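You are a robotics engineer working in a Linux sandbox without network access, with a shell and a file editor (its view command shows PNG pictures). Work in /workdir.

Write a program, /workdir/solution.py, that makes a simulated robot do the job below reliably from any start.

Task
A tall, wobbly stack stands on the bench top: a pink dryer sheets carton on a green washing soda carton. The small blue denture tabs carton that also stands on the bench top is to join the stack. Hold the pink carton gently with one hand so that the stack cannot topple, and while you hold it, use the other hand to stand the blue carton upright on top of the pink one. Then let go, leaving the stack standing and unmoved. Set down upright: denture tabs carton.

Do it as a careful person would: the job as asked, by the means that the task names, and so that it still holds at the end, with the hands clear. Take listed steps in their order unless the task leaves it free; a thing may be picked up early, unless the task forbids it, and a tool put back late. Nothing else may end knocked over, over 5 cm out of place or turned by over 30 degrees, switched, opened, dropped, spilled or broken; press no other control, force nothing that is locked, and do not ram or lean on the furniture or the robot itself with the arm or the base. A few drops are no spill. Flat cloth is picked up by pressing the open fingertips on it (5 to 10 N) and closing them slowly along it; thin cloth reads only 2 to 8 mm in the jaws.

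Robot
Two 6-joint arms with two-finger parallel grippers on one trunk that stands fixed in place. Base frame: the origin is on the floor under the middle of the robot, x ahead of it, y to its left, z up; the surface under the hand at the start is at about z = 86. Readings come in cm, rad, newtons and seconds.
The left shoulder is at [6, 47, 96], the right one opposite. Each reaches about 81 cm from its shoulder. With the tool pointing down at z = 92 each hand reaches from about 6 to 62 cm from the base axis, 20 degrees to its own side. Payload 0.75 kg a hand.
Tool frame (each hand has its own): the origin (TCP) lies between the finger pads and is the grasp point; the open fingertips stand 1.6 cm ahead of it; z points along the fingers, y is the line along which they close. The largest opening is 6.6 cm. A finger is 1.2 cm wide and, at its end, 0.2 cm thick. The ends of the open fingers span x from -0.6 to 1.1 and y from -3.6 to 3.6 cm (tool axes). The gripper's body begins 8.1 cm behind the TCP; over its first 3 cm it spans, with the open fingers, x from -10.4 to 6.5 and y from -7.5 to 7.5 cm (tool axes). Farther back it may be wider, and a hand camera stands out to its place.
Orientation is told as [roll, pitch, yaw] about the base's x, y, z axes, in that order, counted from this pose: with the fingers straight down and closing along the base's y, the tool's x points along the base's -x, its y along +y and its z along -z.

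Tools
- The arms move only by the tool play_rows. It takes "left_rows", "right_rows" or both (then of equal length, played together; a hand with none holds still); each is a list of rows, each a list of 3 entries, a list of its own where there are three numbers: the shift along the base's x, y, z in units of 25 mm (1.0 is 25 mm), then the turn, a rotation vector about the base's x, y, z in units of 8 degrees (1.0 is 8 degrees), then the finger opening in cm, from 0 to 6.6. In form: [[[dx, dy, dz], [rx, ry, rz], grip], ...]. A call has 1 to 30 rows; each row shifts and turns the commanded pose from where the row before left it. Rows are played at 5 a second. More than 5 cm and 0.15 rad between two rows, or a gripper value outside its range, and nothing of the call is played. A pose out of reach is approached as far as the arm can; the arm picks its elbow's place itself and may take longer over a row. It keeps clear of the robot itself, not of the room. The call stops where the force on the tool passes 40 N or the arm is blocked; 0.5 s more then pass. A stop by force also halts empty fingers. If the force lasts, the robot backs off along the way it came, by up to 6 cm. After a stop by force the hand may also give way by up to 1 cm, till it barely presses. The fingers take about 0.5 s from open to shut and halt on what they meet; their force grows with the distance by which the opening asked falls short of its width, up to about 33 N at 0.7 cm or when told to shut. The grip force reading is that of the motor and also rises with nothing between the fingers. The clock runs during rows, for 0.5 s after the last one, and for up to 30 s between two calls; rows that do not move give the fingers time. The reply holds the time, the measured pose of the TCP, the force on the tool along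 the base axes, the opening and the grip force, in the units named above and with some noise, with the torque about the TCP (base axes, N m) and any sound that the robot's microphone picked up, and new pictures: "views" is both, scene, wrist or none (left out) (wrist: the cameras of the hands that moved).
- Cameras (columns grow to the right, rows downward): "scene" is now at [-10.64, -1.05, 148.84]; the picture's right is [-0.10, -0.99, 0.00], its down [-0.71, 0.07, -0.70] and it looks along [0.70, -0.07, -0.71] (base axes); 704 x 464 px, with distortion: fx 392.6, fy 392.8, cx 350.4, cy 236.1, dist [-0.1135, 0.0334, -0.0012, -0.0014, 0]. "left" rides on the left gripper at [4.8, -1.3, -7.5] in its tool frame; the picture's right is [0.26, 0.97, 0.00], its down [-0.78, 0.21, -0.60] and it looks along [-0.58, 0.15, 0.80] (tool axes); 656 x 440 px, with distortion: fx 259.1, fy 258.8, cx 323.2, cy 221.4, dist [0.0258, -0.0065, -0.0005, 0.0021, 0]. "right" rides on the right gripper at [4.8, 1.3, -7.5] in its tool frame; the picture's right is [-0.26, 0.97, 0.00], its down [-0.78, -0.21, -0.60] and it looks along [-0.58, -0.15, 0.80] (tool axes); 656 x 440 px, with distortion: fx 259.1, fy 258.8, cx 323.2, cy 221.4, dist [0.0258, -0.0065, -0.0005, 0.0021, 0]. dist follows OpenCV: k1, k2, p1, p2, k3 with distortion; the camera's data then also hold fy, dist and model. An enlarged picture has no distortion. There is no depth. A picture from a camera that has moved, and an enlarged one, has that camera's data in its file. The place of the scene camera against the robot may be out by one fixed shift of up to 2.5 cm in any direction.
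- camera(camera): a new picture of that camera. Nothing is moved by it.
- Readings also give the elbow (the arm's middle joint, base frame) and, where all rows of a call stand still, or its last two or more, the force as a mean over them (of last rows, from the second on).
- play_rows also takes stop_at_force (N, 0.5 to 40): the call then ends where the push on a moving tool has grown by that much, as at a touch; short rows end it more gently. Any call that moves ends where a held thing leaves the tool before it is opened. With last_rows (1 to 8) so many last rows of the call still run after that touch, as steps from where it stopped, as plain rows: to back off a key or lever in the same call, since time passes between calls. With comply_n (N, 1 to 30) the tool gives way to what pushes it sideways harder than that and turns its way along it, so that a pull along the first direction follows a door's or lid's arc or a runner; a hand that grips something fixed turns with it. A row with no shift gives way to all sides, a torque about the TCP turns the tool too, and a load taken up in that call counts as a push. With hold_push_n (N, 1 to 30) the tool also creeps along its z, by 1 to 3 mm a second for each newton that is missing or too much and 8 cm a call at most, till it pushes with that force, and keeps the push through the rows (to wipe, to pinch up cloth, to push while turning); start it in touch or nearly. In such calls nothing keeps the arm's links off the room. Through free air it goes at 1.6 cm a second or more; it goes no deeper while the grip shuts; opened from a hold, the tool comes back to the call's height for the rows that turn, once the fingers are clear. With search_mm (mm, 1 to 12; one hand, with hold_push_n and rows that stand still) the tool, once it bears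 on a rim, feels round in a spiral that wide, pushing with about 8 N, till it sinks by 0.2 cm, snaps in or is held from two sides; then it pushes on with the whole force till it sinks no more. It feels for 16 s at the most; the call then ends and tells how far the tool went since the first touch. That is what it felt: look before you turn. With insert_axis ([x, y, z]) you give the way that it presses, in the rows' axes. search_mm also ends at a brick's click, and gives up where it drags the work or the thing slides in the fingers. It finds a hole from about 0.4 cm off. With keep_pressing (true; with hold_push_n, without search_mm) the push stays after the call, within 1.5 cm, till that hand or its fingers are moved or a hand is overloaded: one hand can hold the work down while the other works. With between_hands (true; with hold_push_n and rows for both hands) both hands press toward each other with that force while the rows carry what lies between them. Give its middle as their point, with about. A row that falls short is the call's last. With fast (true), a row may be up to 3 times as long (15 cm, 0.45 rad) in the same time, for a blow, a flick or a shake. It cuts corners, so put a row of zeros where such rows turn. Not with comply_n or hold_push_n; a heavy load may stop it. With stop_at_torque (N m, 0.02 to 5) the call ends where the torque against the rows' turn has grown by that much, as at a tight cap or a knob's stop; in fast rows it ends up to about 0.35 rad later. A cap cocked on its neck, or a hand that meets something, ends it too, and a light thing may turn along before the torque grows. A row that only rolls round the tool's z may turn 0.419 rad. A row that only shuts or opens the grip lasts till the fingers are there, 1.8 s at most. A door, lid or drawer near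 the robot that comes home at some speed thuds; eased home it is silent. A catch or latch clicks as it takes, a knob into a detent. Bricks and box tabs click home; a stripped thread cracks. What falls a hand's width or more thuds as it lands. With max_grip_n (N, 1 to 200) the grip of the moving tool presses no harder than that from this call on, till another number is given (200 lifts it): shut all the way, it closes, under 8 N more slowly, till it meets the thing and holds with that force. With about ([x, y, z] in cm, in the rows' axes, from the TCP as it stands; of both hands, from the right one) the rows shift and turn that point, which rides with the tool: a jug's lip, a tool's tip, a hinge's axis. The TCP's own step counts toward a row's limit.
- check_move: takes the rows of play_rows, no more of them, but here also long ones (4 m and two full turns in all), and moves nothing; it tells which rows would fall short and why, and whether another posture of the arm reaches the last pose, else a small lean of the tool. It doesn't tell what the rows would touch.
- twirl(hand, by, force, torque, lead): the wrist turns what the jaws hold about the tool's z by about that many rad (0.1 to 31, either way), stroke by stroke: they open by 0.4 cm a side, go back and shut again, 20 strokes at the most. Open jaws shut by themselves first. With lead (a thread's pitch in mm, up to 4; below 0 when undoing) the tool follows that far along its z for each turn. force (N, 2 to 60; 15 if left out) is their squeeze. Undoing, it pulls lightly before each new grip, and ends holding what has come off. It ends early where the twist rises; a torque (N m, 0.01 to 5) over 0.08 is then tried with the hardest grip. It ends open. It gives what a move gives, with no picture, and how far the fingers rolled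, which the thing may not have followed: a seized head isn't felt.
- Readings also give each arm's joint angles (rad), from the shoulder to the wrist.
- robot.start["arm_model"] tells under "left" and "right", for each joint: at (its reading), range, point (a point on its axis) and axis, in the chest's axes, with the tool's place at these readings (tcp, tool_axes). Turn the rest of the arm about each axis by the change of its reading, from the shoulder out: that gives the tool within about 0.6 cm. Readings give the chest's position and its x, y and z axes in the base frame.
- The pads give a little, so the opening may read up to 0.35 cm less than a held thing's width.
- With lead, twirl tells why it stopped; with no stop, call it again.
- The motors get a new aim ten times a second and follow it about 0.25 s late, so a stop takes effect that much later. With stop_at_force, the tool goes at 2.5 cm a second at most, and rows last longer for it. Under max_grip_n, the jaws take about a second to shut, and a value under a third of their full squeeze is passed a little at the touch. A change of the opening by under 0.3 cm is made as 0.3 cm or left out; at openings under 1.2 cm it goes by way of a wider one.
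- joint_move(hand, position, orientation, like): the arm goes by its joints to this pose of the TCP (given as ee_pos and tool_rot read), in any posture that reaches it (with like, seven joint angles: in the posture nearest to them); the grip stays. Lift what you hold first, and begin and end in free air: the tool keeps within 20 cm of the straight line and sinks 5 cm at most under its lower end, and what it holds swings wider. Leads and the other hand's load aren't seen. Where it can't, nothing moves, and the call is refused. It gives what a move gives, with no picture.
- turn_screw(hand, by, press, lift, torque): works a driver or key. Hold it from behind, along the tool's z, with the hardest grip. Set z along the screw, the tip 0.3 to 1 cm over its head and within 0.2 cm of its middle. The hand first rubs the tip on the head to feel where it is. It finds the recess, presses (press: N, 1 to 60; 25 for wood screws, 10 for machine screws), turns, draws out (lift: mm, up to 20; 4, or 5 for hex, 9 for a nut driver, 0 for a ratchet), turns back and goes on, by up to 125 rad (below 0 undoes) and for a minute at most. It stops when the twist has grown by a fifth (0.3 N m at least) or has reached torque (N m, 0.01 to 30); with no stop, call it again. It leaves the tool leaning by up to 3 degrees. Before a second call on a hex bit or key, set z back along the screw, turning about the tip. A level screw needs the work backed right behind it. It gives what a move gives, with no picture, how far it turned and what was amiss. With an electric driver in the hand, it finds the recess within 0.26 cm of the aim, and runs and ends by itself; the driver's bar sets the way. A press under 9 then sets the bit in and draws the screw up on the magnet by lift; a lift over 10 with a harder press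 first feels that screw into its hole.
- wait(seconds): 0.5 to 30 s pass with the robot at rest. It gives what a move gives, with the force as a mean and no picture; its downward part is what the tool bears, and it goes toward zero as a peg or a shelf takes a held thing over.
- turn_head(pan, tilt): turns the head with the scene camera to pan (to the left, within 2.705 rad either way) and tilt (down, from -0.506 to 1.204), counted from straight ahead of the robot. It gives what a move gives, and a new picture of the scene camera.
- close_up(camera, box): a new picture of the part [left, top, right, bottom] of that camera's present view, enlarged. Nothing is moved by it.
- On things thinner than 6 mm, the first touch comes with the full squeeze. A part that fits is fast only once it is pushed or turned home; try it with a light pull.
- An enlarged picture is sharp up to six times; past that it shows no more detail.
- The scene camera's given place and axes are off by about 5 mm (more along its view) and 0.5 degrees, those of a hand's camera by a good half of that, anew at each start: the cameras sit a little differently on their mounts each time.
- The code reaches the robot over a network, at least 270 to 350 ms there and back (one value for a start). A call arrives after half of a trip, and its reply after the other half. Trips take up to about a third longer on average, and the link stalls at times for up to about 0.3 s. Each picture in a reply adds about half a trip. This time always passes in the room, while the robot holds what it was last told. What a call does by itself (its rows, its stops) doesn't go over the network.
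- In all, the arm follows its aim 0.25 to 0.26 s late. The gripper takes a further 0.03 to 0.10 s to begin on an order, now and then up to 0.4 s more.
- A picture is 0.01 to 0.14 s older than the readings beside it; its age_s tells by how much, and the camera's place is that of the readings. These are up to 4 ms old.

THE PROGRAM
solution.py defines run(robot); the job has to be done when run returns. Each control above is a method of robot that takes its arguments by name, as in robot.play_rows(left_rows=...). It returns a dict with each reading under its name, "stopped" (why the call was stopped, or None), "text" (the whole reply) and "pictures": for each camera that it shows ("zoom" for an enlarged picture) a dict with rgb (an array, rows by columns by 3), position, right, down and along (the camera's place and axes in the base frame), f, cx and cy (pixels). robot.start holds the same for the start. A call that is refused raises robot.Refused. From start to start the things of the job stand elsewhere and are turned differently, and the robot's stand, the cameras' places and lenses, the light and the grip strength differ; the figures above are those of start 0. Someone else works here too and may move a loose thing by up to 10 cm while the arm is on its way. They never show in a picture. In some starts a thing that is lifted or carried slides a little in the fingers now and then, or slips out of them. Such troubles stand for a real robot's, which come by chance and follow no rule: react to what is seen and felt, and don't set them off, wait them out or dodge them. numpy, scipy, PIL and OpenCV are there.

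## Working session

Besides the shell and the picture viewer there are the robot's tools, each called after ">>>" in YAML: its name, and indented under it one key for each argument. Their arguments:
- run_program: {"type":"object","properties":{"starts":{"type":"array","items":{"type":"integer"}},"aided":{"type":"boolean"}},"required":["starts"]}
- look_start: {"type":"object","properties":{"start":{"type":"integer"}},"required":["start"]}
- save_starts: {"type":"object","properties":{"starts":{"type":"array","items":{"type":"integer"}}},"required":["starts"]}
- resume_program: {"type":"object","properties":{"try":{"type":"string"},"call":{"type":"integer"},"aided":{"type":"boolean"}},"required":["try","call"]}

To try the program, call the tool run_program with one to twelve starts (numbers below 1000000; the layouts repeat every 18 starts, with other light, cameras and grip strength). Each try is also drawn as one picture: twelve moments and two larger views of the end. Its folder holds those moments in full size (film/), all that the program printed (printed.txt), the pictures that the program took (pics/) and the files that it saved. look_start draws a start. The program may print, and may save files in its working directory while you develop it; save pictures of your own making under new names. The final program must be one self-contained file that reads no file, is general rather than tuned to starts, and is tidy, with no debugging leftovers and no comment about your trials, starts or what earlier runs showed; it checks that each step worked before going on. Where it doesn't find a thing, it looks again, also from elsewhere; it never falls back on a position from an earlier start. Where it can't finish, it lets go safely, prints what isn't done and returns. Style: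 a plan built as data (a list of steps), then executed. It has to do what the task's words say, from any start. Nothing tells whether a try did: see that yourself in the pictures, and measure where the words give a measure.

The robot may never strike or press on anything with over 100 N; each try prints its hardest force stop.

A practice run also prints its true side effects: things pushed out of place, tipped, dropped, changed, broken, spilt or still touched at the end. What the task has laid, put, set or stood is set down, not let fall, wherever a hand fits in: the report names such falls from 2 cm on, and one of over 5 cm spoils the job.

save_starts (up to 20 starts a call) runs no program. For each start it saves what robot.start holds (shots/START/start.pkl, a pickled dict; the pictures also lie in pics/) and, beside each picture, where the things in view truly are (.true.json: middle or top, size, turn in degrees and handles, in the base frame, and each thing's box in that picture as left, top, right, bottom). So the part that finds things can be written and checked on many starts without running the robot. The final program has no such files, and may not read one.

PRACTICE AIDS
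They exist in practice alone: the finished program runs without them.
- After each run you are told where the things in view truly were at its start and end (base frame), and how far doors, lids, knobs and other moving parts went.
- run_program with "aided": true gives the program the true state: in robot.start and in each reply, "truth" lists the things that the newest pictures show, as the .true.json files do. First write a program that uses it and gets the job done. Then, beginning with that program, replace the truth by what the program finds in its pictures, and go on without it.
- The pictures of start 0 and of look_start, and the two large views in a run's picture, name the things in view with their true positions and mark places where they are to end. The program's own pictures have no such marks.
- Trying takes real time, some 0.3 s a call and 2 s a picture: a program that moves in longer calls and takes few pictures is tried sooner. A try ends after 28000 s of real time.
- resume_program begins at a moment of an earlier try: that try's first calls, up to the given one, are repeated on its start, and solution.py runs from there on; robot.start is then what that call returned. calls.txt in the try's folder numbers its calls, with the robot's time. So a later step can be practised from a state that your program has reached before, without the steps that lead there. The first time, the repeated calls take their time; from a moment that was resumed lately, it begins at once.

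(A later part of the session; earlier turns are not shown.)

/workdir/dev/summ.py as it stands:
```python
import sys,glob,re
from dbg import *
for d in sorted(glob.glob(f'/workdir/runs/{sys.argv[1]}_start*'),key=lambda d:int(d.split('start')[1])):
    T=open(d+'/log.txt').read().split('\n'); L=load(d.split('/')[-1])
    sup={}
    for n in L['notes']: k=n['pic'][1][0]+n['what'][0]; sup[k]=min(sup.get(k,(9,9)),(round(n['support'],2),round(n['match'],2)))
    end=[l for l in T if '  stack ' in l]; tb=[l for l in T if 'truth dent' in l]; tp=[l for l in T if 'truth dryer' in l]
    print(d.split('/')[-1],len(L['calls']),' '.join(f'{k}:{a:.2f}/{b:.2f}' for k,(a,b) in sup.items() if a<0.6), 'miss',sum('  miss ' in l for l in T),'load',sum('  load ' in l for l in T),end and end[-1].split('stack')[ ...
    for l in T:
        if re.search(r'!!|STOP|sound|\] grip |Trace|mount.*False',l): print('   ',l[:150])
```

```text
truly, at the end (base frame, cm): dryer sheets box middle [41.0, 5.0, 108.5], turned -91.0 degrees; denture tabs box middle [40.4, 4.8, 121.2], turned 90.0 degrees; hair colour box middle [35.0, 30.0, 91.2], turned -90.0 degrees; toothbrush head middle [58.8, -53.0, 104.9], turned -90.0 degrees; ultraviolet steriliser box start button middle [52.8, 45.9, 91.2], slid to -0.0 (shut 0.0, open 0.3); electric toothbrush power button middle [57.4, -53.0, 96.5], slid to -0.0 (shut 0.0, open 0.3); ultraviolet steriliser box lid middle [54.9, 59.0, 91.7], turned to -0.0 degrees (shut 0.0, open 100.0); electric toothbrush middle [59.0, -53.0, 93.5], turned -90.0 degrees; ultraviolet steriliser box middle [55.0, 56.6, 88.5], turned -90.0 degrees; brush washer pad middle [57.0, 33.0, 89.3], turned to 0.0 degrees (shut 0.0, open 360.0); brush washer middle [57.0, 31.5, 89.8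], turned -90.0 degrees; bench jug middle [57.5, -25.0, 93.2], turned 0.0 degrees; brush washer switch middle [55.8, 26.1, 89.3], slid to 0.0 (shut 0.0, open 1.8); rechargeable battery middle [51.9, -70.0, 86.7], turned -94.0 degrees
truly, parts that move: ultraviolet steriliser box start button slides from 0 (shut) to 3 (open) mm: -0 at the start, -0 to -0 on the way, -0 at the end; electric toothbrush power button slides from 0 (shut) to 3 (open) mm: -0 at the start, -0 to -0 on the way, -0 at the end; ultraviolet steriliser box lid turns from 0 (shut) to 100 (open) degrees: -0 at the start, -0 to -0 on the way, -0 at the end; brush washer pad turns from 0 (shut) to 360 (open) degrees: 0 at the start, 0 to 0 on the way, 0 at the end; brush washer switch slides from 0 (shut) to 18 (open) mm: 0 at the start, 0 to 0 on the way, 0 at the end; bench third top drawer slides from 0 (shut) to 400 (open) mm: 0 at the start, 0 to 0 on the way, 0 at the end; wax warmer lid turns from 0 (shut) to 105 (open) degrees: -0 at the start, -0 to -0 on the way, -0 at the end
Done: the blue carton stands on the stack, and both hands are clear.
calls 56 time 153.8

start 43: the program ran to its end; ended at 156 s after 59 calls; force stops 0; side effects: none; picture: runs/013_start43/film.png
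truly, at the start (base frame, cm): dryer sheets box middle [46.0, 5.0, 108.5], turned -90.0 degrees; denture tabs box middle [47.1, -22.9, 91.2], turned -175.0 degrees; hair colour box middle [40.0, 30.0, 91.2], turned -90.0 degrees; toothbrush head middle [63.8, -53.0, 104.9], turned -90.0 degrees; ultraviolet steriliser box start button middle [57.8, 45.9, 91.2], slid to -0.0 (shut 0.0, open 0.3); electric toothbrush power button middle [62.4, -53.0, 96.5], slid to -0.0 (shut 0.0, open 0.3); ultraviolet steriliser box lid middle [59.9, 59.0, 91.7], turned to -0.0 degrees (shut 0.0, open 100.0); electric toothbrush middle [64.0, -53.0, 93.5], turned -90.0 degrees; ultraviolet steriliser box middle [60.0, 56.6, 88.5], turned -90.0 degrees; brush washer pad middle [62.0, 33.0, 89.3], turned to 0.0 degrees (shut 0.0, open 360.0); brush washer middle [62.0, 31.5, 89.8], turned -90.0 degrees; bench jug middle [62.5, -25.0, 93.2], turned 0.0 degrees
truly, at the end (base frame, cm): dryer sheets box middle [45.9, 5.0, 108.5], turned -91.0 degrees; denture tabs box middle [45.7, 5.3, 121.2], turned -101.0 degrees; hair colour box middle [40.0, 30.0, 91.2], turned -90.0 degrees; toothbrush head middle [63.8, -53.0, 104.9], turned -90.0 degrees; ultraviolet steriliser box start button middle [57.8, 45.9, 91.2], slid to -0.0 (shut 0.0, open 0.3); electric toothbrush power button middle [62.4, -53.0, 96.5], slid to -0.0 (shut 0.0, open 0.3); ultraviolet steriliser box lid middle [59.9, 59.0, 91.7], turned to -0.0 degrees (shut 0.0, open 100.0); electric toothbrush middle [64.0, -53.0, 93.5], turned -90.0 degrees; ultraviolet steriliser box middle [60.0, 56.6, 88.5], turned -90.0 degrees; bench light switch middle [14.0, -88.6, 115.0], turned to 14.0 degrees (shut 0.0, open 14.0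); brush washer pad middle [62.0, 33.0, 89.3], turned to 0.0 degrees (shut 0.0, open 360.0)
truly, parts that move: ultraviolet steriliser box start button slides from 0 (shut) to 3 (open) mm: -0 at the start, -0 to -0 on the way, -0 at the end; electric toothbrush power button slides from 0 (shut) to 3 (open) mm: -0 at the start, -0 to -0 on the way, -0 at the end; ultraviolet steriliser box lid turns from 0 (shut) to 100 (open) degrees: -0 at the start, -0 to -0 on the way, -0 at the end; brush washer pad turns from 0 (shut) to 360 (open) degrees: 0 at the start, 0 to 0 on the way, 0 at the end; brush washer switch slides from 0 (shut) to 18 (open) mm: 0 at the start, 0 to 0 on the way, 0 at the end; bench third top drawer slides from 0 (shut) to 400 (open) mm: 0 at the start, 0 to 0 on the way, 0 at the end; straightener arm turns from 0 (shut) to 9 (open) degrees: 9 at the start, 9 to 9 on the way, 9 at the end; wax warmer dial turns from 0 (shut) to 180 (open) degrees: 0 at the start, 0 to 0 on the way, 0 at the end
Done: the blue carton stands on the stack, and both hands are clear.
calls 59 time 155.4

start 44: the program ran to its end; ended at 151 s after 56 calls; force stops 0; side effects: none; picture: runs/013_start44/film.png
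truly, at the start (base frame, cm): dryer sheets box middle [41.0, 5.0, 108.5], turned -90.0 degrees; denture tabs box middle [44.3, -13.2, 91.2], turned -154.0 degrees; hair colour box middle [35.0, 30.0, 91.2], turned -90.0 degrees; toothbrush head middle [58.8, -53.0, 104.9], turned -90.0 degrees; ultraviolet steriliser box start button middle [52.8, 45.9, 91.2], slid to -0.0 (shut 0.0, open 0.3); electric toothbrush power button middle [57.4, -53.0, 96.5], slid to -0.0 (shut 0.0, open 0.3); ultraviolet steriliser box lid middle [54.9, 59.0, 91.7], turned to -0.0 degrees (shut 0.0, open 100.0); electric toothbrush middle [59.0, -53.0, 93.5], turned -90.0 degrees; ultraviolet steriliser box middle [55.0, 56.6, 88.5], turned -90.0 degrees; brush washer pad middle [57.0, 33.0, 89.3], turned to 0.0 degrees (shut 0.0, open 360.0); brush washer middle [57.0, 31.5, 89.8], turned -90.0 degrees; bench jug middle [57.5, -25.0, 93.2], turned 0.0 degrees; brush washer switch middle [55.8, 26.1, 89.3], slid to 0.0 (shut 0.0, open 1.8); rechargeable battery middle [51.9, -70.0, 86.7], turned -94.0 degrees; rechargeable battery middle [55.9, -70.0, 86.7], turned -89.0 degrees
truly, at the end (base frame, cm): dryer sheets box middle [41.1, 5.0, 108.5], turned -91.0 degrees; denture tabs box middle [40.2, 4.8, 121.2], turned -89.0 degrees; hair colour box middle [35.0, 30.0, 91.2], turned -90.0 degrees; toothbrush head middle [58.8, -53.0, 104.9], turned -90.0 degrees; ultraviolet steriliser box start button middle [52.8, 45.9, 91.2], slid to -0.0 (shut 0.0, open 0.3); electric toothbrush power button middle [57.4, -53.0, 96.5], slid to -0.0 (shut 0.0, open 0.3); ultraviolet steriliser box lid middle [54.9, 59.0, 91.7], turned to -0.0 degrees (shut 0.0, open 100.0); electric toothbrush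 middle [59.0, -53.0, 93.5], turned -90.0 degrees; ultraviolet steriliser box middle [55.0, 56.6, 88.5], turned -90.0 degrees; brush washer pad middle [57.0, 33.0, 89.3], turned to 0.0 degrees (shut 0.0, open 360.0); brush washer middle [57.0, 31.5, 89.8], turned -90.0 degrees; bench jug middle [57.5, -25.0, 93.2], turned 0.0 degrees; brush washer switch middle [55.8, 26.1, 89.3], slid to 0.0 (shut 0.0, open 1.8); rechargeable battery middle [51.9, -70.0, 86.7], turned -94.0 degrees
truly, parts that move: ultraviolet steriliser box start button slides from 0 (shut) to 3 (open) mm: -0 at the start, -0 to -0 on the way, -0 at the end; electric toothbrush power button slides from 0 (shut) to 3 (open) mm: -0 at the start, -0 to -0 on the way, -0 at the end; ultraviolet steriliser box lid turns from 0 (shut) to 100 (open) degrees: -0 at the start, -0 to -0 on the way, -0 at the end; brush washer pad turns from 0 (shut) to 360 (open) degrees: 0 at the start, 0 to 0 on the way, 0 at the end; brush washer switch slides from 0 (shut) to 18 (open) mm: 0 at the start, 0 to 0 on the way, 0 at the end; bench third top drawer slides from 0 (shut) to 400 (open) mm: 0 at the start, 0 to 0 on the way, 0 at the end; roller heater switch slides from 0 (shut) to 18 (open) mm: 0 at the start, 0 to 0 on the way, 0 at the end; wax warmer dial turns from 0 (shut) to 180 (open) degrees: 0 at the start, 0 to 0 on the way, 0 at the end
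Done: the blue carton stands on the stack, and both hands are clear.
calls 56 time 150.8

start 45: the program ran to its end; ended at 152 s after 54 calls; force stops 0; side effects: none; picture: runs/013_start45/film.png
truly, at the start (base frame, cm): dryer sheets box middle [41.0, 5.0, 108.5], turned -90.0 degrees; denture tabs box middle [33.0, -7.0, 91.2], turned -15.0 degrees; hair colour box middle [35.0, 30.0, 91.2], turned -90.0 degrees; toothbrush head middle [58.8, -53.0, 104.9], turned -90.0 degrees; ultraviolet steriliser box start button middle [52.8, 45.9, 91.2], slid to -0.0 (shut 0.0, open 0.3); electric toothbrush power button middle [57.4, -53.0, 96.5], slid to -0.0 (shut 0.0, open 0.3); ultraviolet steriliser box lid middle [54.9, 59.0, 91.7], turned to -0.0 degrees (shut 0.0, open 100.0); electric toothbrush middle [59.0, -53.0, 93.5], turned -90.0 degrees; ultraviolet steriliser box middle [55.0, 56.6, 88.5], turned -90.0 degrees; brush washer pad middle [57.0, 33.0, 89.3], turned to 0.0 degrees (shut 0.0, open 360.0); brush washer middle [57.0, 31.5, 89.8], turned -90.0 degrees; bench jug middle [57.5, -25.0, 93.2], turned 0.0 degrees; brush washer switch middle [55.8, 26.1, 89.3], slid to 0.0 (shut 0.0, open 1.8); rechargeable battery middle [51.9, -70.0, 86.7], turned -94.0 degrees
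truly, at the end (base frame, cm): dryer sheets box middle [41.1, 5.0, 108.5], turned -91.0 degrees; denture tabs box middle [40.4, 4.9, 121.2], turned 90.0 degrees; hair colour box middle [35.0, 30.0, 91.2], turned -90.0 degrees; toothbrush head middle [58.8, -53.0, 104.9], turned -90.0 degrees; ultraviolet steriliser box start button middle [52.8, 45.9, 91.2], slid to -0.0 (shut 0.0, open 0.3); electric toothbrush power button middle [57.4, -53.0, 96.5], slid to -0.0 (shut 0.0, open 0.3); ultraviolet steriliser box lid middle [54.9, 59.0, 91.7], turned to -0.0 degrees (shut 0.0, open 100.0); electric toothbrush middle [59.0, -53.0, 93.5], turned -90.0 degrees; ultraviolet steriliser box middle [55.0, 56.6, 88.5], turned -90.0 degrees; brush washer pad middle [57.0, 33.0, 89.3], turned to 0.0 degrees (shut 0.0, open 360.0); brush washer middle [57.0, 31.5, 89.8], turned -90.0 degrees; bench jug middle [57.5, -25.0, 93.2], turned 0.0 degrees; brush washer switch middle [55.8, 26.1, 89.3], slid to 0.0 (shut 0.0, open 1.8); rechargeable battery middle [51.9, -70.0, 86.7], turned -94.0 degrees
truly, parts that move: ultraviolet steriliser box start button slides from 0 (shut) to 3 (open) mm: -0 at the start, -0 to -0 on the way, -0 at the end; electric toothbrush power button slides from 0 (shut) to 3 (open) mm: -0 at the start, -0 to -0 on the way, -0 at the end; ultraviolet steriliser box lid turns from 0 (shut) to 100 (open) degrees: -0 at the start, -0 to -0 on the way, -0 at the end; brush washer pad turns from 0 (shut) to 360 (open) degrees: 0 at the start, 0 to 0 on the way, 0 at the end; brush washer switch slides from 0 (shut) to 18 (open) mm: 0 at the start, 0 to 0 on the way, 0 at the end; wax warmer dial turns from 0 (shut) to 180 (open) degrees: 0 at the start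, 0 to 0 on the way, 0 at the end; bench third top drawer slides from 0 (shut) to 400 (open) mm: 0 at the start, 0 to 0 on the way, 0 at the end; wax warmer lid turns from 0 (shut) to 105 (open) degrees: -0 at the start, -0 to -0 on the way, -0 at the end
Done: the blue carton stands on the stack, and both hands are clear.
calls 54 time 151.3

start 46: the program ran to its end; ended at 143 s after 54 calls; force stops 0; side effects: none; picture: runs/013_start46/film.png
truly, at the start (base frame, cm): dryer sheets box middle [41.0, 5.0, 108.5], turned -90.0 degrees; denture tabs box middle [30.9, -21.2, 91.2], turned 74.0 degrees; hair colour box middle [35.0, 30.0, 91.2], turned -90.0 degrees; toothbrush head middle [58.8, -53.0, 104.9], turned -90.0 degrees; ultraviolet steriliser box start button middle [52.8, 45.9, 91.2], slid to -0.0 (shut 0.0, open 0.3); electric toothbrush power button middle [57.4, -53.0, 96.5], slid to -0.0 (shut 0.0, open 0.3); ultraviolet steriliser box lid middle [54.9, 59.0, 91.7], turned to -0.0 degrees (shut 0.0, open 100.0); electric toothbrush middle [59.0, -53.0, 93.5], turned -90.0 degrees; ultraviolet steriliser box middle [55.0, 56.6, 88.5], turned -90.0 degrees; brush washer pad middle [57.0, 33.0, 89.3], turned to 0.0 degrees (shut 0.0, open 360.0); bench jug middle [57.5, -25.0, 93.2], turned 0.0 degrees; brush washer middle [57.0, 31.5, 89.8], turned -90.0 degrees; brush washer switch middle [55.8, 26.1, 89.3], slid to 0.0 (shut 0.0, open 1.8); rechargeable battery middle [51.9, -70.0, 86.7], turned -94.0 degrees
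truly, at the end (base frame, cm): dryer sheets box middle [40.9, 5.1, 108.5], turned -91.0 degrees; denture tabs box middle [40.4, 5.1, 121.2], turned 90.0 degrees; hair colour box middle [35.0, 30.0, 91.2], turned -90.0 degrees; toothbrush head middle [58.8, -53.0, 104.9], turned -90.0 degrees; ultraviolet steriliser box start button middle [52.8, 45.9, 91.2], slid to -0.0 (shut 0.0, open 0.3); electric toothbrush power button middle [57.4, -53.0, 96.5], slid to -0.0 (shut 0.0, open 0.3); ultraviolet steriliser box lid middle [54.9, 59.0, 91.7], turned to -0.0 degrees (shut 0.0, open 100.0); electric toothbrush middle [59.0, -53.0, 93.5], turned -90.0 degrees; ultraviolet steriliser box middle [55.0, 56.6, 88.5], turned -90.0 degrees; brush washer pad middle [57.0, 33.0, 89.3], turned to 0.0 degrees (shut 0.0, open 360.0); brush washer middle [57.0, 31.5, 89.8], turned -90.0 degrees; bench jug middle [57.5, -25.0, 93.2], turned 0.0 degrees; brush washer switch middle [55.8, 26.1, 89.3], slid to 0.0 (shut 0.0, open 1.8); rechargeable battery middle [51.9, -70.0, 86.7], turned -94.0 degrees
truly, parts that move: ultraviolet steriliser box start button slides from 0 (shut) to 3 (open) mm: -0 at the start, -0 to -0 on the way, -0 at the end; electric toothbrush power button slides from 0 (shut) to 3 (open) mm: -0 at the start, -0 to -0 on the way, -0 at the end; ultraviolet steriliser box lid turns from 0 (shut) to 100 (open) degrees: -0 at the start, -0 to -0 on the way, -0 at the end; brush washer pad turns from 0 (shut) to 360 (open) degrees: 0 at the start, 0 to 0 on the way, 0 at the end; brush washer switch slides from 0 (shut) to 18 (open) mm: 0 at the start, 0 to 0 on the way, 0 at the end; wax warmer dial turns from 0 (shut) to 180 (open) degrees: 0 at the start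, 0 to 0 on the way, 0 at the end; bench third top drawer slides from 0 (shut) to 400 (open) mm: 0 at the start, 0 to 0 on the way, 0 at the end; wax warmer lid turns from 0 (shut) to 105 (open) degrees: -0 at the start, -0 to -0 on the way, -0 at the end
Done: the blue carton stands on the stack, and both hands are clear.
calls 54 time 142.6

start 47: the program ran to its end; ended at 168 s after 66 calls; force stops 0; side effects: none; picture: runs/013_start47/film.png
truly, at the start (base frame, cm): dryer sheets box middle [41.0, 5.0, 108.5], turned -90.0 degrees; denture tabs box middle [33.0, -20.6, 91.2], turned -129.0 degrees; hair colour box middle [35.0, 30.0, 91.2], turned -90.0 degrees; toothbrush head middle [58.8, -53.0, 104.9], turned -90.0 degrees; ultraviolet steriliser box start button middle [52.8, 45.9, 91.2], slid to -0.0 (shut 0.0, open 0.3); electric toothbrush power button middle [57.4, -53.0, 96.5], slid to -0.0 (shut 0.0, open 0.3); ultraviolet steriliser box lid middle [54.9, 59.0, 91.7], turned to -0.0 degrees (shut 0.0, open 100.0); electric toothbrush middle [59.0, -53.0, 93.5], turned -90.0 degrees; ultraviolet steriliser box middle [55.0, 56.6, 88.5], turned -90.0 degrees; brush washer pad middle [57.0, 33.0, 89.3], turned to 0.0 degrees (shut 0.0, open 360.0); bench jug middle [57.5, -25.0, 93.2], turned 0.0 degrees; brush washer middle [57.0, 31.5, 89.8], turned -90.0 degrees; brush washer switch middle [55.8, 26.1, 89.3], slid to 0.0 (shut 0.0, open 1.8); rechargeable battery middle [51.9, -70.0, 86.7], turned -94.0 degrees
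truly, at the end (base frame, cm): dryer sheets box middle [41.0, 5.0, 108.5], turned -91.0 degrees; denture tabs box middle [40.6, 5.0, 121.2], turned -105.0 degrees; hair colour box middle [35.0, 30.0, 91.2], turned -90.0 degrees; toothbrush head middle [58.8, -53.0, 104.9], turned -90.0 degrees; ultraviolet steriliser box start button middle [52.8, 45.9, 91.2], slid to -0.0 (shut 0.0, open 0.3); electric toothbrush power button middle [57.4, -53.0, 96.5], slid to -0.0 (shut 0.0, open 0.3); ultraviolet steriliser box lid middle [54.9, 59.0, 91.7], turned to -0.0 degrees (shut 0.0, open 100.0); electric toothbrush middle [59.0, -53.0, 93.5], turned -90.0 degrees; ultraviolet steriliser box middle [55.0, 56.6, 88.5], turned -90.0 degrees; brush washer pad middle [57.0, 33.0, 89.3], turned to 0.0 degrees (shut 0.0, open 360.0); bench jug middle [57.5, -25.0, 93.2], turned 0.0 degrees; brush washer middle [57.0, 31.5, 89.8], turned -90.0 degrees; brush washer switch middle [55.8, 26.1, 89.3], slid to 0.0 (shut 0.0, open 1.8); rechargeable battery middle [51.9, -70.0, 86.7], turned -94.0 degrees
truly, parts that move: ultraviolet steriliser box start button slides from 0 (shut) to 3 (open) mm: -0 at the start, -0 to -0 on the way, -0 at the end; electric toothbrush power button slides from 0 (shut) to 3 (open) mm: -0 at the start, -0 to -0 on the way, -0 at the end; ultraviolet steriliser box lid turns from 0 (shut) to 100 (open) degrees: -0 at the start, -0 to -0 on the way, -0 at the end; brush washer pad turns from 0 (shut) to 360 (open) degrees: 0 at the start, 0 to 0 on the way, 0 at the end; brush washer switch slides from 0 (shut) to 18 (open) mm: 0 at the start, 0 to 0 on the way, 0 at the end; bench third top drawer slides from 0 (shut) to 400 (open) mm: 0 at the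 start, 0 to 0 on the way, 0 at the end; wax warmer lid turns from 0 (shut) to 105 (open) degrees: -0 at the start, -0 to -0 on the way, -0 at the end
Done: the blue carton stands on the stack, and both hands are clear.
calls 66 time 167.5

start 48: the program ran to its end; ended at 257 s after 95 calls; force stops 0; side effects: none; picture: runs/013_start48/film.png
truly, at the start (base frame, cm): dryer sheets box middle [41.0, 5.0, 108.5], turned -90.0 degrees; denture tabs box middle [41.6, -21.8, 91.2], turned 96.0 degrees; hair colour box middle [35.0, 30.0, 91.2], turned -90.0 degrees; toothbrush head middle [58.8, -53.0, 104.9], turned -90.0 degrees; ultraviolet steriliser box start button middle [52.8, 45.9, 91.2], slid to -0.0 (shut 0.0, open 0.3); electric toothbrush power button middle [57.4, -53.0, 96.5], slid to -0.0 (shut 0.0, open 0.3); ultraviolet steriliser box lid middle [54.9, 59.0, 91.7], turned to -0.0 degrees (shut 0.0, open 100.0); electric toothbrush middle [59.0, -53.0, 93.5], turned -90.0 degrees; ultraviolet steriliser box middle [55.0, 56.6, 88.5], turned -90.0 degrees; brush washer pad middle [57.0, 33.0, 89.3], turned to 0.0 degrees (shut 0.0, open 360.0); brush washer middle [57.0, 31.5, 89.8], turned -90.0 degrees; bench jug middle [57.5, -25.0, 93.2], turned 0.0 degrees; brush washer switch middle [55.8, 26.1, 89.3], slid to 0.0 (shut 0.0, open 1.8); rechargeable battery middle [51.9, -70.0, 86.7], turned -94.0 degrees
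truly, at the end (base frame, cm): dryer sheets box middle [40.9, 5.2, 108.5], turned -91.0 degrees; denture tabs box middle [40.3, 5.2, 121.2], turned 86.0 degrees; hair colour box middle [35.0, 30.0, 91.2], turned -90.0 degrees; toothbrush head middle [58.8, -53.0, 104.9], turned -90.0 degrees; ultraviolet steriliser box start button middle [52.8, 45.9, 91.2], slid to -0.0 (shut 0.0, open 0.3); electric toothbrush power button middle [57.4, -53.0, 96.5], slid to -0.0 (shut 0.0, open 0.3); ultraviolet steriliser box lid middle [54.9, 59.0, 91.7], turned to -0.0 degrees (shut 0.0, open 100.0); electric toothbrush middle [59.0, -53.0, 93.5], turned -90.0 degrees; ultraviolet steriliser box middle [55.0, 56.6, 88.5], turned -90.0 degrees; brush washer pad middle [57.0, 33.0, 89.3], turned to 0.0 degrees (shut 0.0, open 360.0); brush washer middle [57.0, 31.5, 89.8], turned -90.0 degrees; bench jug middle [57.6, -24.9, 93.2], turned 0.0 degrees; brush washer switch middle [55.8, 26.1, 89.3], slid to 0.0 (shut 0.0, open 1.8); rechargeable battery middle [51.9, -70.0, 86.7], turned -94.0 degrees
truly, parts that move: ultraviolet steriliser box start button slides from 0 (shut) to 3 (open) mm: -0 at the start, -0 to -0 on the way, -0 at the end; electric toothbrush power button slides from 0 (shut) to 3 (open) mm: -0 at the start, -0 to -0 on the way, -0 at the end; ultraviolet steriliser box lid turns from 0 (shut) to 100 (open) degrees: -0 at the start, -0 to -0 on the way, -0 at the end; brush washer pad turns from 0 (shut) to 360 (open) degrees: 0 at the start, 0 to 0 on the way, 0 at the end; brush washer switch slides from 0 (shut) to 18 (open) mm: 0 at the start, 0 to 0 on the way, 0 at the end; straightener arm turns from 0 (shut) to 9 (open) degrees: 9 at the start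, 9 to 9 on the way, 9 at the end; bench third top drawer slides from 0 (shut) to 400 (open) mm: 0 at the start, 0 to 0 on the way, 0 at the end; roller heater switch slides from 0 (shut) to 18 (open) mm: 0 at the start, 0 to 0 on the way, 0 at the end
Could not bring the blue carton to the stack: the right arm was stopped: stopped in row 6 (right hand): the held thing left the tool; the commanded pose is now the measured one.
Done: the blue carton stands on the stack, and both hands are clear.
calls 95 time 256.9

start 49: the program ran to its end; ended at 196 s after 73 calls; force stops 0; side effects: none; picture: runs/013_start49/film.png
truly, at the start (base frame, cm): dryer sheets box middle [41.0, 0.0, 108.5], turned -90.0 degrees; denture tabs box middle [43.5, -23.8, 91.2], turned 81.0 degrees; toothbrush head middle [58.8, -58.0, 104.9], turned -90.0 degrees; hair colour box middle [35.0, 25.0, 91.2], turned -90.0 degrees; ultraviolet steriliser box start button middle [52.8, 40.9, 91.2], slid to -0.0 (shut 0.0, open 0.3); electric toothbrush power button middle [57.4, -58.0, 96.5], slid to -0.0 (shut 0.0, open 0.3); ultraviolet steriliser box lid middle [54.9, 54.0, 91.7], turned to -0.0 degrees (shut 0.0, open 100.0); ultraviolet steriliser box middle [55.0, 51.6, 88.5], turned -90.0 degrees; electric toothbrush middle [59.0, -58.0, 93.5], turned -90.0 degrees; bench jug middle [57.5, -30.0, 93.2], turned 0.0 degrees; brush washer pad middle [57.0, 28.0, 89.3], turned to 0.0 degrees (shut 0.0, open 360.0); brush washer middle [57.0, 26.5, 89.8], turned -90.0 degrees
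truly, at the end (base frame, cm): dryer sheets box middle [41.0, 0.0, 108.5], turned -90.0 degrees; denture tabs box middle [40.6, 0.1, 121.2], turned 91.0 degrees; toothbrush head middle [58.8, -58.0, 104.9], turned -90.0 degrees; hair colour box middle [35.0, 25.0, 91.2], turned -90.0 degrees; ultraviolet steriliser box start button middle [52.8, 40.9, 91.2], slid to -0.0 (shut 0.0, open 0.3); ultraviolet steriliser box lid middle [54.9, 54.0, 91.7], turned to -0.0 degrees (shut 0.0, open 100.0); electric toothbrush power button middle [57.4, -58.0, 96.5], slid to -0.0 (shut 0.0, open 0.3); ultraviolet steriliser box middle [55.0, 51.6, 88.5], turned -90.0 degrees; electric toothbrush middle [59.0, -58.0, 93.5], turned -90.0 degrees; bench jug middle [57.5, -30.0, 93.2], turned 0.0 degrees; brush washer pad middle [57.0, 28.0, 89.3], turned to 0.0 degrees (shut 0.0, open 360.0); brush washer middle [57.0, 26.5, 89.8], turned -90.0 degrees
truly, parts that move: ultraviolet steriliser box start button slides from 0 (shut) to 3 (open) mm: -0 at the start, -0 to -0 on the way, -0 at the end; electric toothbrush power button slides from 0 (shut) to 3 (open) mm: -0 at the start, -0 to -0 on the way, -0 at the end; ultraviolet steriliser box lid turns from 0 (shut) to 100 (open) degrees: -0 at the start, -0 to -0 on the way, -0 at the end; brush washer pad turns from 0 (shut) to 360 (open) degrees: 0 at the start, 0 to 0 on the way, 0 at the end; straightener arm turns from 0 (shut) to 9 (open) degrees: 9 at the start, 9 to 9 on the way, 9 at the end; roller heater switch slides from 0 (shut) to 18 (open) mm: 0 at the start, 0 to 0 on the way, 0 at the end; bench third top drawer slides from 0 (shut) to 400 (open) mm: 0 at the start, 0 to 0 on the way, 0 at the end; brush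 washer switch slides from 0 (shut) to 18 (open) mm: 0 at the start, 0 to 0 on the way, 0 at the end
Done: the blue carton stands on the stack, and both hands are clear.
calls 73 time 195.1

start 50: the program ran to its end; ended at 278 s after 105 calls; force stops 0; side effects: none; picture: runs/013_start50/film.png
truly, at the start (base frame, cm): dryer sheets box middle [41.0, 5.0, 108.5], turned -90.0 degrees; denture tabs box middle [38.1, -7.4, 91.2], turned 104.0 degrees; hair colour box middle [35.0, 30.0, 91.2], turned -90.0 degrees; toothbrush head middle [58.8, -53.0, 104.9], turned -90.0 degrees; ultraviolet steriliser box start button middle [52.8, 45.9, 91.2], slid to -0.0 (shut 0.0, open 0.3); electric toothbrush power button middle [57.4, -53.0, 96.5], slid to -0.0 (shut 0.0, open 0.3); ultraviolet steriliser box lid middle [54.9, 59.0, 91.7], turned to -0.0 degrees (shut 0.0, open 100.0); electric toothbrush middle [59.0, -53.0, 93.5], turned -90.0 degrees; ultraviolet steriliser box middle [55.0, 56.6, 88.5], turned -90.0 degrees; brush washer pad middle [57.0, 33.0, 89.3], turned to 0.0 degrees (shut 0.0, open 360.0); brush washer middle [57.0, 31.5, 89.8], turned -90.0 degrees; bench jug middle [57.5, -25.0, 93.2], turned 0.0 degrees; brush washer switch middle [55.8, 26.1, 89.3], slid to 0.0 (shut 0.0, open 1.8); rechargeable battery middle [51.9, -70.0, 86.7], turned -94.0 degrees
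truly, at the end (base frame, cm): dryer sheets box middle [40.9, 5.0, 108.5], turned -91.0 degrees; denture tabs box middle [40.6, 4.8, 121.2], turned 90.0 degrees; hair colour box middle [35.0, 30.0, 91.2], turned -90.0 degrees; toothbrush head middle [58.8, -53.0, 104.9], turned -90.0 degrees; ultraviolet steriliser box start button middle [52.8, 45.9, 91.2], slid to -0.0 (shut 0.0, open 0.3); electric toothbrush power button middle [57.4, -53.0, 96.5], slid to -0.0 (shut 0.0, open 0.3); ultraviolet steriliser box lid middle [54.9, 59.0, 91.7], turned to -0.0 degrees (shut 0.0, open 100.0); electric toothbrush middle [59.0, -53.0, 93.5], turned -90.0 degrees; ultraviolet steriliser box middle [55.0, 56.6, 88.5], turned -90.0 degrees; brush washer pad middle [57.0, 33.0, 89.3], turned to 0.0 degrees (shut 0.0, open 360.0); brush washer middle [57.0, 31.5, 89.8], turned -90.0 degrees; bench jug middle [57.5, -25.0, 93.2], turned 0.0 degrees; brush washer switch middle [55.8, 26.1, 89.3], slid to 0.0 (shut 0.0, open 1.8); rechargeable battery middle [51.9, -70.0, 86.7], turned -94.0 degrees
truly, parts that move: ultraviolet steriliser box start button slides from 0 (shut) to 3 (open) mm: -0 at the start, -0 to -0 on the way, -0 at the end; electric toothbrush power button slides from 0 (shut) to 3 (open) mm: -0 at the start, -0 to -0 on the way, -0 at the end; ultraviolet steriliser box lid turns from 0 (shut) to 100 (open) degrees: -0 at the start, -0 to -0 on the way, -0 at the end; brush washer pad turns from 0 (shut) to 360 (open) degrees: 0 at the start, 0 to 0 on the way, 0 at the end; brush washer switch slides from 0 (shut) to 18 (open) mm: 0 at the start, 0 to 0 on the way, 0 at the end; bench third top drawer slides from 0 (shut) to 400 (open) mm: 0 at the start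, 0 to 0 on the way, 0 at the end; roller heater switch slides from 0 (shut) to 18 (open) mm: 0 at the start, 0 to 0 on the way, 0 at the end; straightener arm turns from 0 (shut) to 9 (open) degrees: 9 at the start, 9 to 9 on the way, 9 at the end
Could not get a clear way to grip the blue carton: the blue carton has slid in the fingers.
Done: the blue carton stands on the stack, and both hands are clear.
calls 105 time 277.3
```

```bash
cd /workdir/dev; python3 summ.py 013; cat ../runs/013_start48/log.txt | cut -c1-170 | grep -v "locate\|  miss" | head -120
```

```text
013_start39 60 zp:0.55/0.86 zb:0.45/0.84 miss 9 load 5  [-0.49 -0.03 12.75] tilt 1.4  ([40.8, 5.0, 121.2], -89.0, 0)  ([41.0, 5.1, 108.5], -91.0, 0)
    [6] grip right az 2 dip 14 bend 1 leeway 0.0 to False
013_start40 59 zp:0.59/0.94 zb:0.48/0.83 miss 11 load 5  [-0.29 -0.13 12.75] tilt 1.0  ([40.8, 5.0, 121.2], 90.0, 0)  ([40.8, 5.0, 108.5], -91.0, 0)
    [4] grip right az -43 dip 14 bend 1 leeway 0.0 to False
013_start41 58 zb:0.54/0.82 miss 12 load 4  [-0.44 -0.   12.75] tilt 1.3  ([40.5, 5.1, 121.2], 90.0, 0)  ([40.9, 5.1, 108.5], -91.0, 0)
    [7] grip right az -0 dip 14 bend 1 leeway 0.0 to False
013_start42 56 zb:0.48/0.81 miss 10 load 4  [-0.56 -0.23 12.75] tilt 1.0  ([40.4, 4.8, 121.2], 90.0, 0)  ([41.0, 5.0, 108.5], -91.0, 0)
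    [7] grip right az 47 dip 10 bend -1 leeway 0.0 to False
013_start43 59 zb:0.57/0.73 miss 11 load 5  [-0.22  0.23 12.75] tilt 1.4  ([45.7, 5.3, 121.2], -101.0, 0)  ([45.9, 5.0, 108.5], -91.0, 0)
    [5] grip right az 4 dip 14 bend 1 leeway 0.0 to False
013_start44 56 zp:0.52/0.89 zb:0.51/0.82 miss 11 load 4  [-0.57 -0.19 12.75] tilt 0.8  ([40.2, 4.8, 121.2], -89.0, 0)  ([41.1, 5.0, 108.5], -91.0, 0)
    [5] grip right az 26 dip 14 bend 1 leeway 0.0 to False
013_start45 54 zb:0.46/0.77 miss 9 load 4  [-0.39 -0.11 12.75] tilt 0.5  ([40.4, 4.9, 121.2], 90.0, 0)  ([41.1, 5.0, 108.5], -91.0, 0)
    [6] grip right az -15 dip 14 bend 1 leeway 0.0 to False
013_start46 54 zp:0.59/0.93 zb:0.55/0.82 miss 10 load 4  [-0.46 -0.07 12.75] tilt 1.4  ([40.4, 5.1, 121.2], 90.0, 0)  ([40.9, 5.1, 108.5], -91.0, 0)
    [6] grip right az 75 dip 14 bend 1 leeway 0.0 to False
013_start47 66  miss 11 load 6  [-0.22 -0.08 12.75] tilt 0.8  ([40.6, 5.0, 121.2], -105.0, 0)  ([41.0, 5.0, 108.5], -91.0, 0)
    [7] grip right az 51 dip 14 bend -1 leeway 0.0 to False
013_start48 95 rb:0.56/0.80 miss 20 load 4  [-0.43 -0.16 12.75] tilt 0.9  ([40.3, 5.2, 121.2], 86.0, 0)  ([40.9, 5.2, 108.5], -91.0, 0)
    [6] grip right az 96 dip 72 bend 1 leeway 0.0 to (array([ 38., -18.]), 75)
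    [30] grip right az 75 dip 14 bend 1 leeway 0.0 to False
    [51] STOP stopped in row 6 (right hand): the held thing left the tool; the commanded pose is now the measured one
    [51] !! the right arm was stopped: stopped in row 6 (right hand): the held thing left the tool; the commanded pose is now the measured one
    [59] grip right az 83 dip 14 bend 1 leeway 0.0 to False
013_start49 73  miss 14 load 4  [-0.42  0.15 12.75] tilt 0.7  ([40.6, 0.1, 121.2], 91.0, 0)  ([41.0, 0.0, 108.5], -90.0, 0)
    [6] grip right az 81 dip 72 bend 1 leeway 0.0 to (array([ 39., -25.]), 75)
    [29] grip right az 75 dip 14 bend 1 leeway 0.0 to False
013_start50 105 zb:0.50/0.80 miss 20 load 5  [-0.47 -0.1  12.75] tilt 0.9  ([40.6, 4.8, 121.2], 90.0, 0)  ([40.9, 5.0, 108.5], -91.0, 0)
    [5] grip right az 104 dip 60 bend 1 leeway 0.0 to (array([ 38., -18.]), 75)
    [15] !! the blue carton has slid in the fingers
    [28] grip right az 104 dip 60 bend 1 leeway 0.0 to (array([ 38., -18.]), 75)
    [51] grip right az 76 dip 14 bend 1 leeway 0.0 to False
[0] == align the hand cameras
[0] mount right True
[0] mount left True
[0] == find the stack
[1]     truth dryer ([41.0, 5.0, 108.5], -90.0, 0)
[1]     truth dentu ([41.6, -21.8, 91.2], 96.0, 0)
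[2] inspect pink carton d [ 0.13 -0.02 -0.19] [-0.1  0.4 -0.1] s 0.72 m 0.95 zoom
[3] inspect pink carton d [ 0.13 -0.02 -0.18] [-0.1  0.4 -0.1] s 0.74 m 0.95 zoom
[4] inspect pink carton d [ 0.09 -0.03 -0.16] [-0.1  0.4 -0.1] s 0.73 m 0.95 zoom
[4] == find the blue carton
[6] inspect blue carton d [-0.09 -0.05 -0.1 ] [0.4 0.5 0.7] s 0.89 m 0.85 zoom
[6] == get a clear way to grip the blue carton
[6] grip right az 96 dip 72 bend 1 leeway 0.0 to (array([ 38., -18.]), 75)
[7] inspect blue carton d [ 0.58 -0.22 -0.67] [ 0.6 -0.2  0. ] s 0.89 m 0.85 zoom
[8]     truth washi ([41.0, 5.0, 93.5], -90.0, 0)
[9] inspect blue carton d [ 0.57 -0.21 -0.66] [ 0.6 -0.2  0. ] s 0.89 m 0.85 zoom
[15]     truth dentu ([41.9, -21.8, 91.2], 96.0, 0)
[15]   gripped width 4.41
[16]     truth dentu ([41.7, -21.7, 94.6], 96.0, 1)
[17]     truth dentu ([39.2, -19.2, 95.4], 75.0, 1)
[19]     truth dentu ([38.4, -19.0, 92.9], 75.0, 1)
[20]     truth dentu ([38.6, -19.1, 91.4], 75.0, 1)
[20]   lower depth 0.7 miss [ 0.   -0.03  0.04]
[21]     truth dentu ([38.7, -19.0, 91.2], 75.0, 0)
[21]   lower depth 1.3 miss [0.13 0.06 0.4 ]
[22]   lower depth 1.9 miss [0.18 0.16 0.71]
[23]     truth dentu ([38.6, -19.0, 91.3], 75.0, 0)
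[24]     truth dentu ([38.7, -19.0, 91.3], 75.0, 0)
[25]     truth dentu ([38.7, -19.0, 91.2], 75.0, 0)
[30] inspect blue carton d [ 0.01 -0.06 -0.17] [0.2 0.4 0.4] s 0.61 m 0.90 zoom
[30] grip right az 75 dip 14 bend 1 leeway 0.0 to False
[30] == hold the pink carton
[31] inspect pink carton d [-0.01 -0.    0.  ] [0.7 0.3 0. ] s 0.73 m 0.95 zoom
[34] inspect pink carton d [ 0. -0. -0.] [ 0.7  0.3 -0. ] s 0.74 m 0.95 zoom
[40]   gripped width 5.42
[40] == pick up the blue carton
[41] inspect blue carton d [ 0.45 -0.15 -0.56] [ 0.4 -0.2 -0. ] s 0.61 m 0.90 zoom
[42]     truth dryer ([40.9, 5.0, 108.5], -90.0, 0)
[43] inspect blue carton d [ 0.45 -0.15 -0.56] [ 0.4 -0.2 -0. ] s 0.61 m 0.90 zoom
[49]     truth dryer ([40.9, 5.1, 108.5], -90.0, 0)
[49]     truth dentu ([38.7, -19.0, 91.3], 75.0, 0)
[49]   gripped width 4.41
[50]     truth dentu ([38.7, -19.0, 95.1], 75.0, 0)
[50] == bring the blue carton to the stack
[51] STOP stopped in row 6 (right hand): the held thing left the tool; the commanded pose is now the measured one
[51]     truth dentu ([39.1, -17.0, 91.2], 83.0, 0)
[51] !! the right arm was stopped: stopped in row 6 (right hand): the held thing left the tool; the commanded pose is now the measured one
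[57] == find the blue carton
[59] inspect blue carton d [-0.11 -0.03 -0.08] [0.5 0.5 0.3] s 0.74 m 0.87 zoom
[59] == get a clear way to grip the blue carton
[59] grip right az 83 dip 14 bend 1 leeway 0.0 to False
[59] == hold the pink carton
[59] == pick up the blue carton
[60] inspect blue carton d [ 0.45 -0.13 -0.55] [ 0.6 -0.2  0. ] s 0.75 m 0.87 zoom
[62] inspect blue carton d [ 0.46 -0.13 -0.56] [ 0.6 -0.2  0. ] s 0.74 m 0.86 zoom
[68]     truth dentu ([39.1, -17.0, 91.3], 84.0, 0)
[68]   gripped width 4.41
[69]     truth dentu ([39.2, -17.0, 95.1], 83.0, 0)
[69] == bring the blue carton to the stack
[70]     truth dentu ([42.1, -4.5, 126.9], 91.0, 2)
[71]     truth dentu ([42.0, -4.4, 126.8], 91.0, 2)
[72]   load [ 1.67 -9.65  5.25] tilt 2.8
[72] == line the blue carton up over the pink one
[73]     truth dentu ([40.2, 5.3, 124.0], 87.0, 1)
[74]   load [-0.15  0.09  2.59] tilt 0.1
[75]     truth dentu ([40.6, 5.4, 121.9], 86.0, 1)
[76]   load [0.19 0.2  0.47] tilt 0.5
[76] == stand the blue carton on the pink one
[77]     truth dentu ([40.6, 5.3, 121.9], 86.0, 1)
[78]     truth dentu ([40.3, 5.1, 121.2], 86.0, 0)
[78]   lower depth 0.7 miss [-0.15 -0.1   0.5 ]
[79]     truth dryer ([40.9, 5.2, 108.5], -91.0, 0)
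[79]     truth dentu ([40.3, 5.2, 121.2], 86.0, 0)
[79]   lower depth 1.3 miss [-0.18 -0.    0.72]
[81]     truth dentu ([40.3, 5.2, 121.3], 86.0, 0)
[81]   load [-0.45 -0.17  0.  ] tilt 0.7
[81] == let go of the blue carton
[83]     truth dentu ([40.3, 5.2, 121.2], 86.0, 0)
[84]     truth dentu ([40.3, 5.2, 121.3], 86.0, 0)
[85]     truth dentu ([40.3, 5.2, 121.2], 86.0, 0)
[85] == check that the blue carton stands
[86]   stack [-0.44 -0.16 12.75] tilt 0.9
[86] == let go of the pink carton
[92] == draw both hands clear
[94] == check that the stack stands unmoved
[95]   stack [-0.43 -0.16 12.75] tilt 0.9
```

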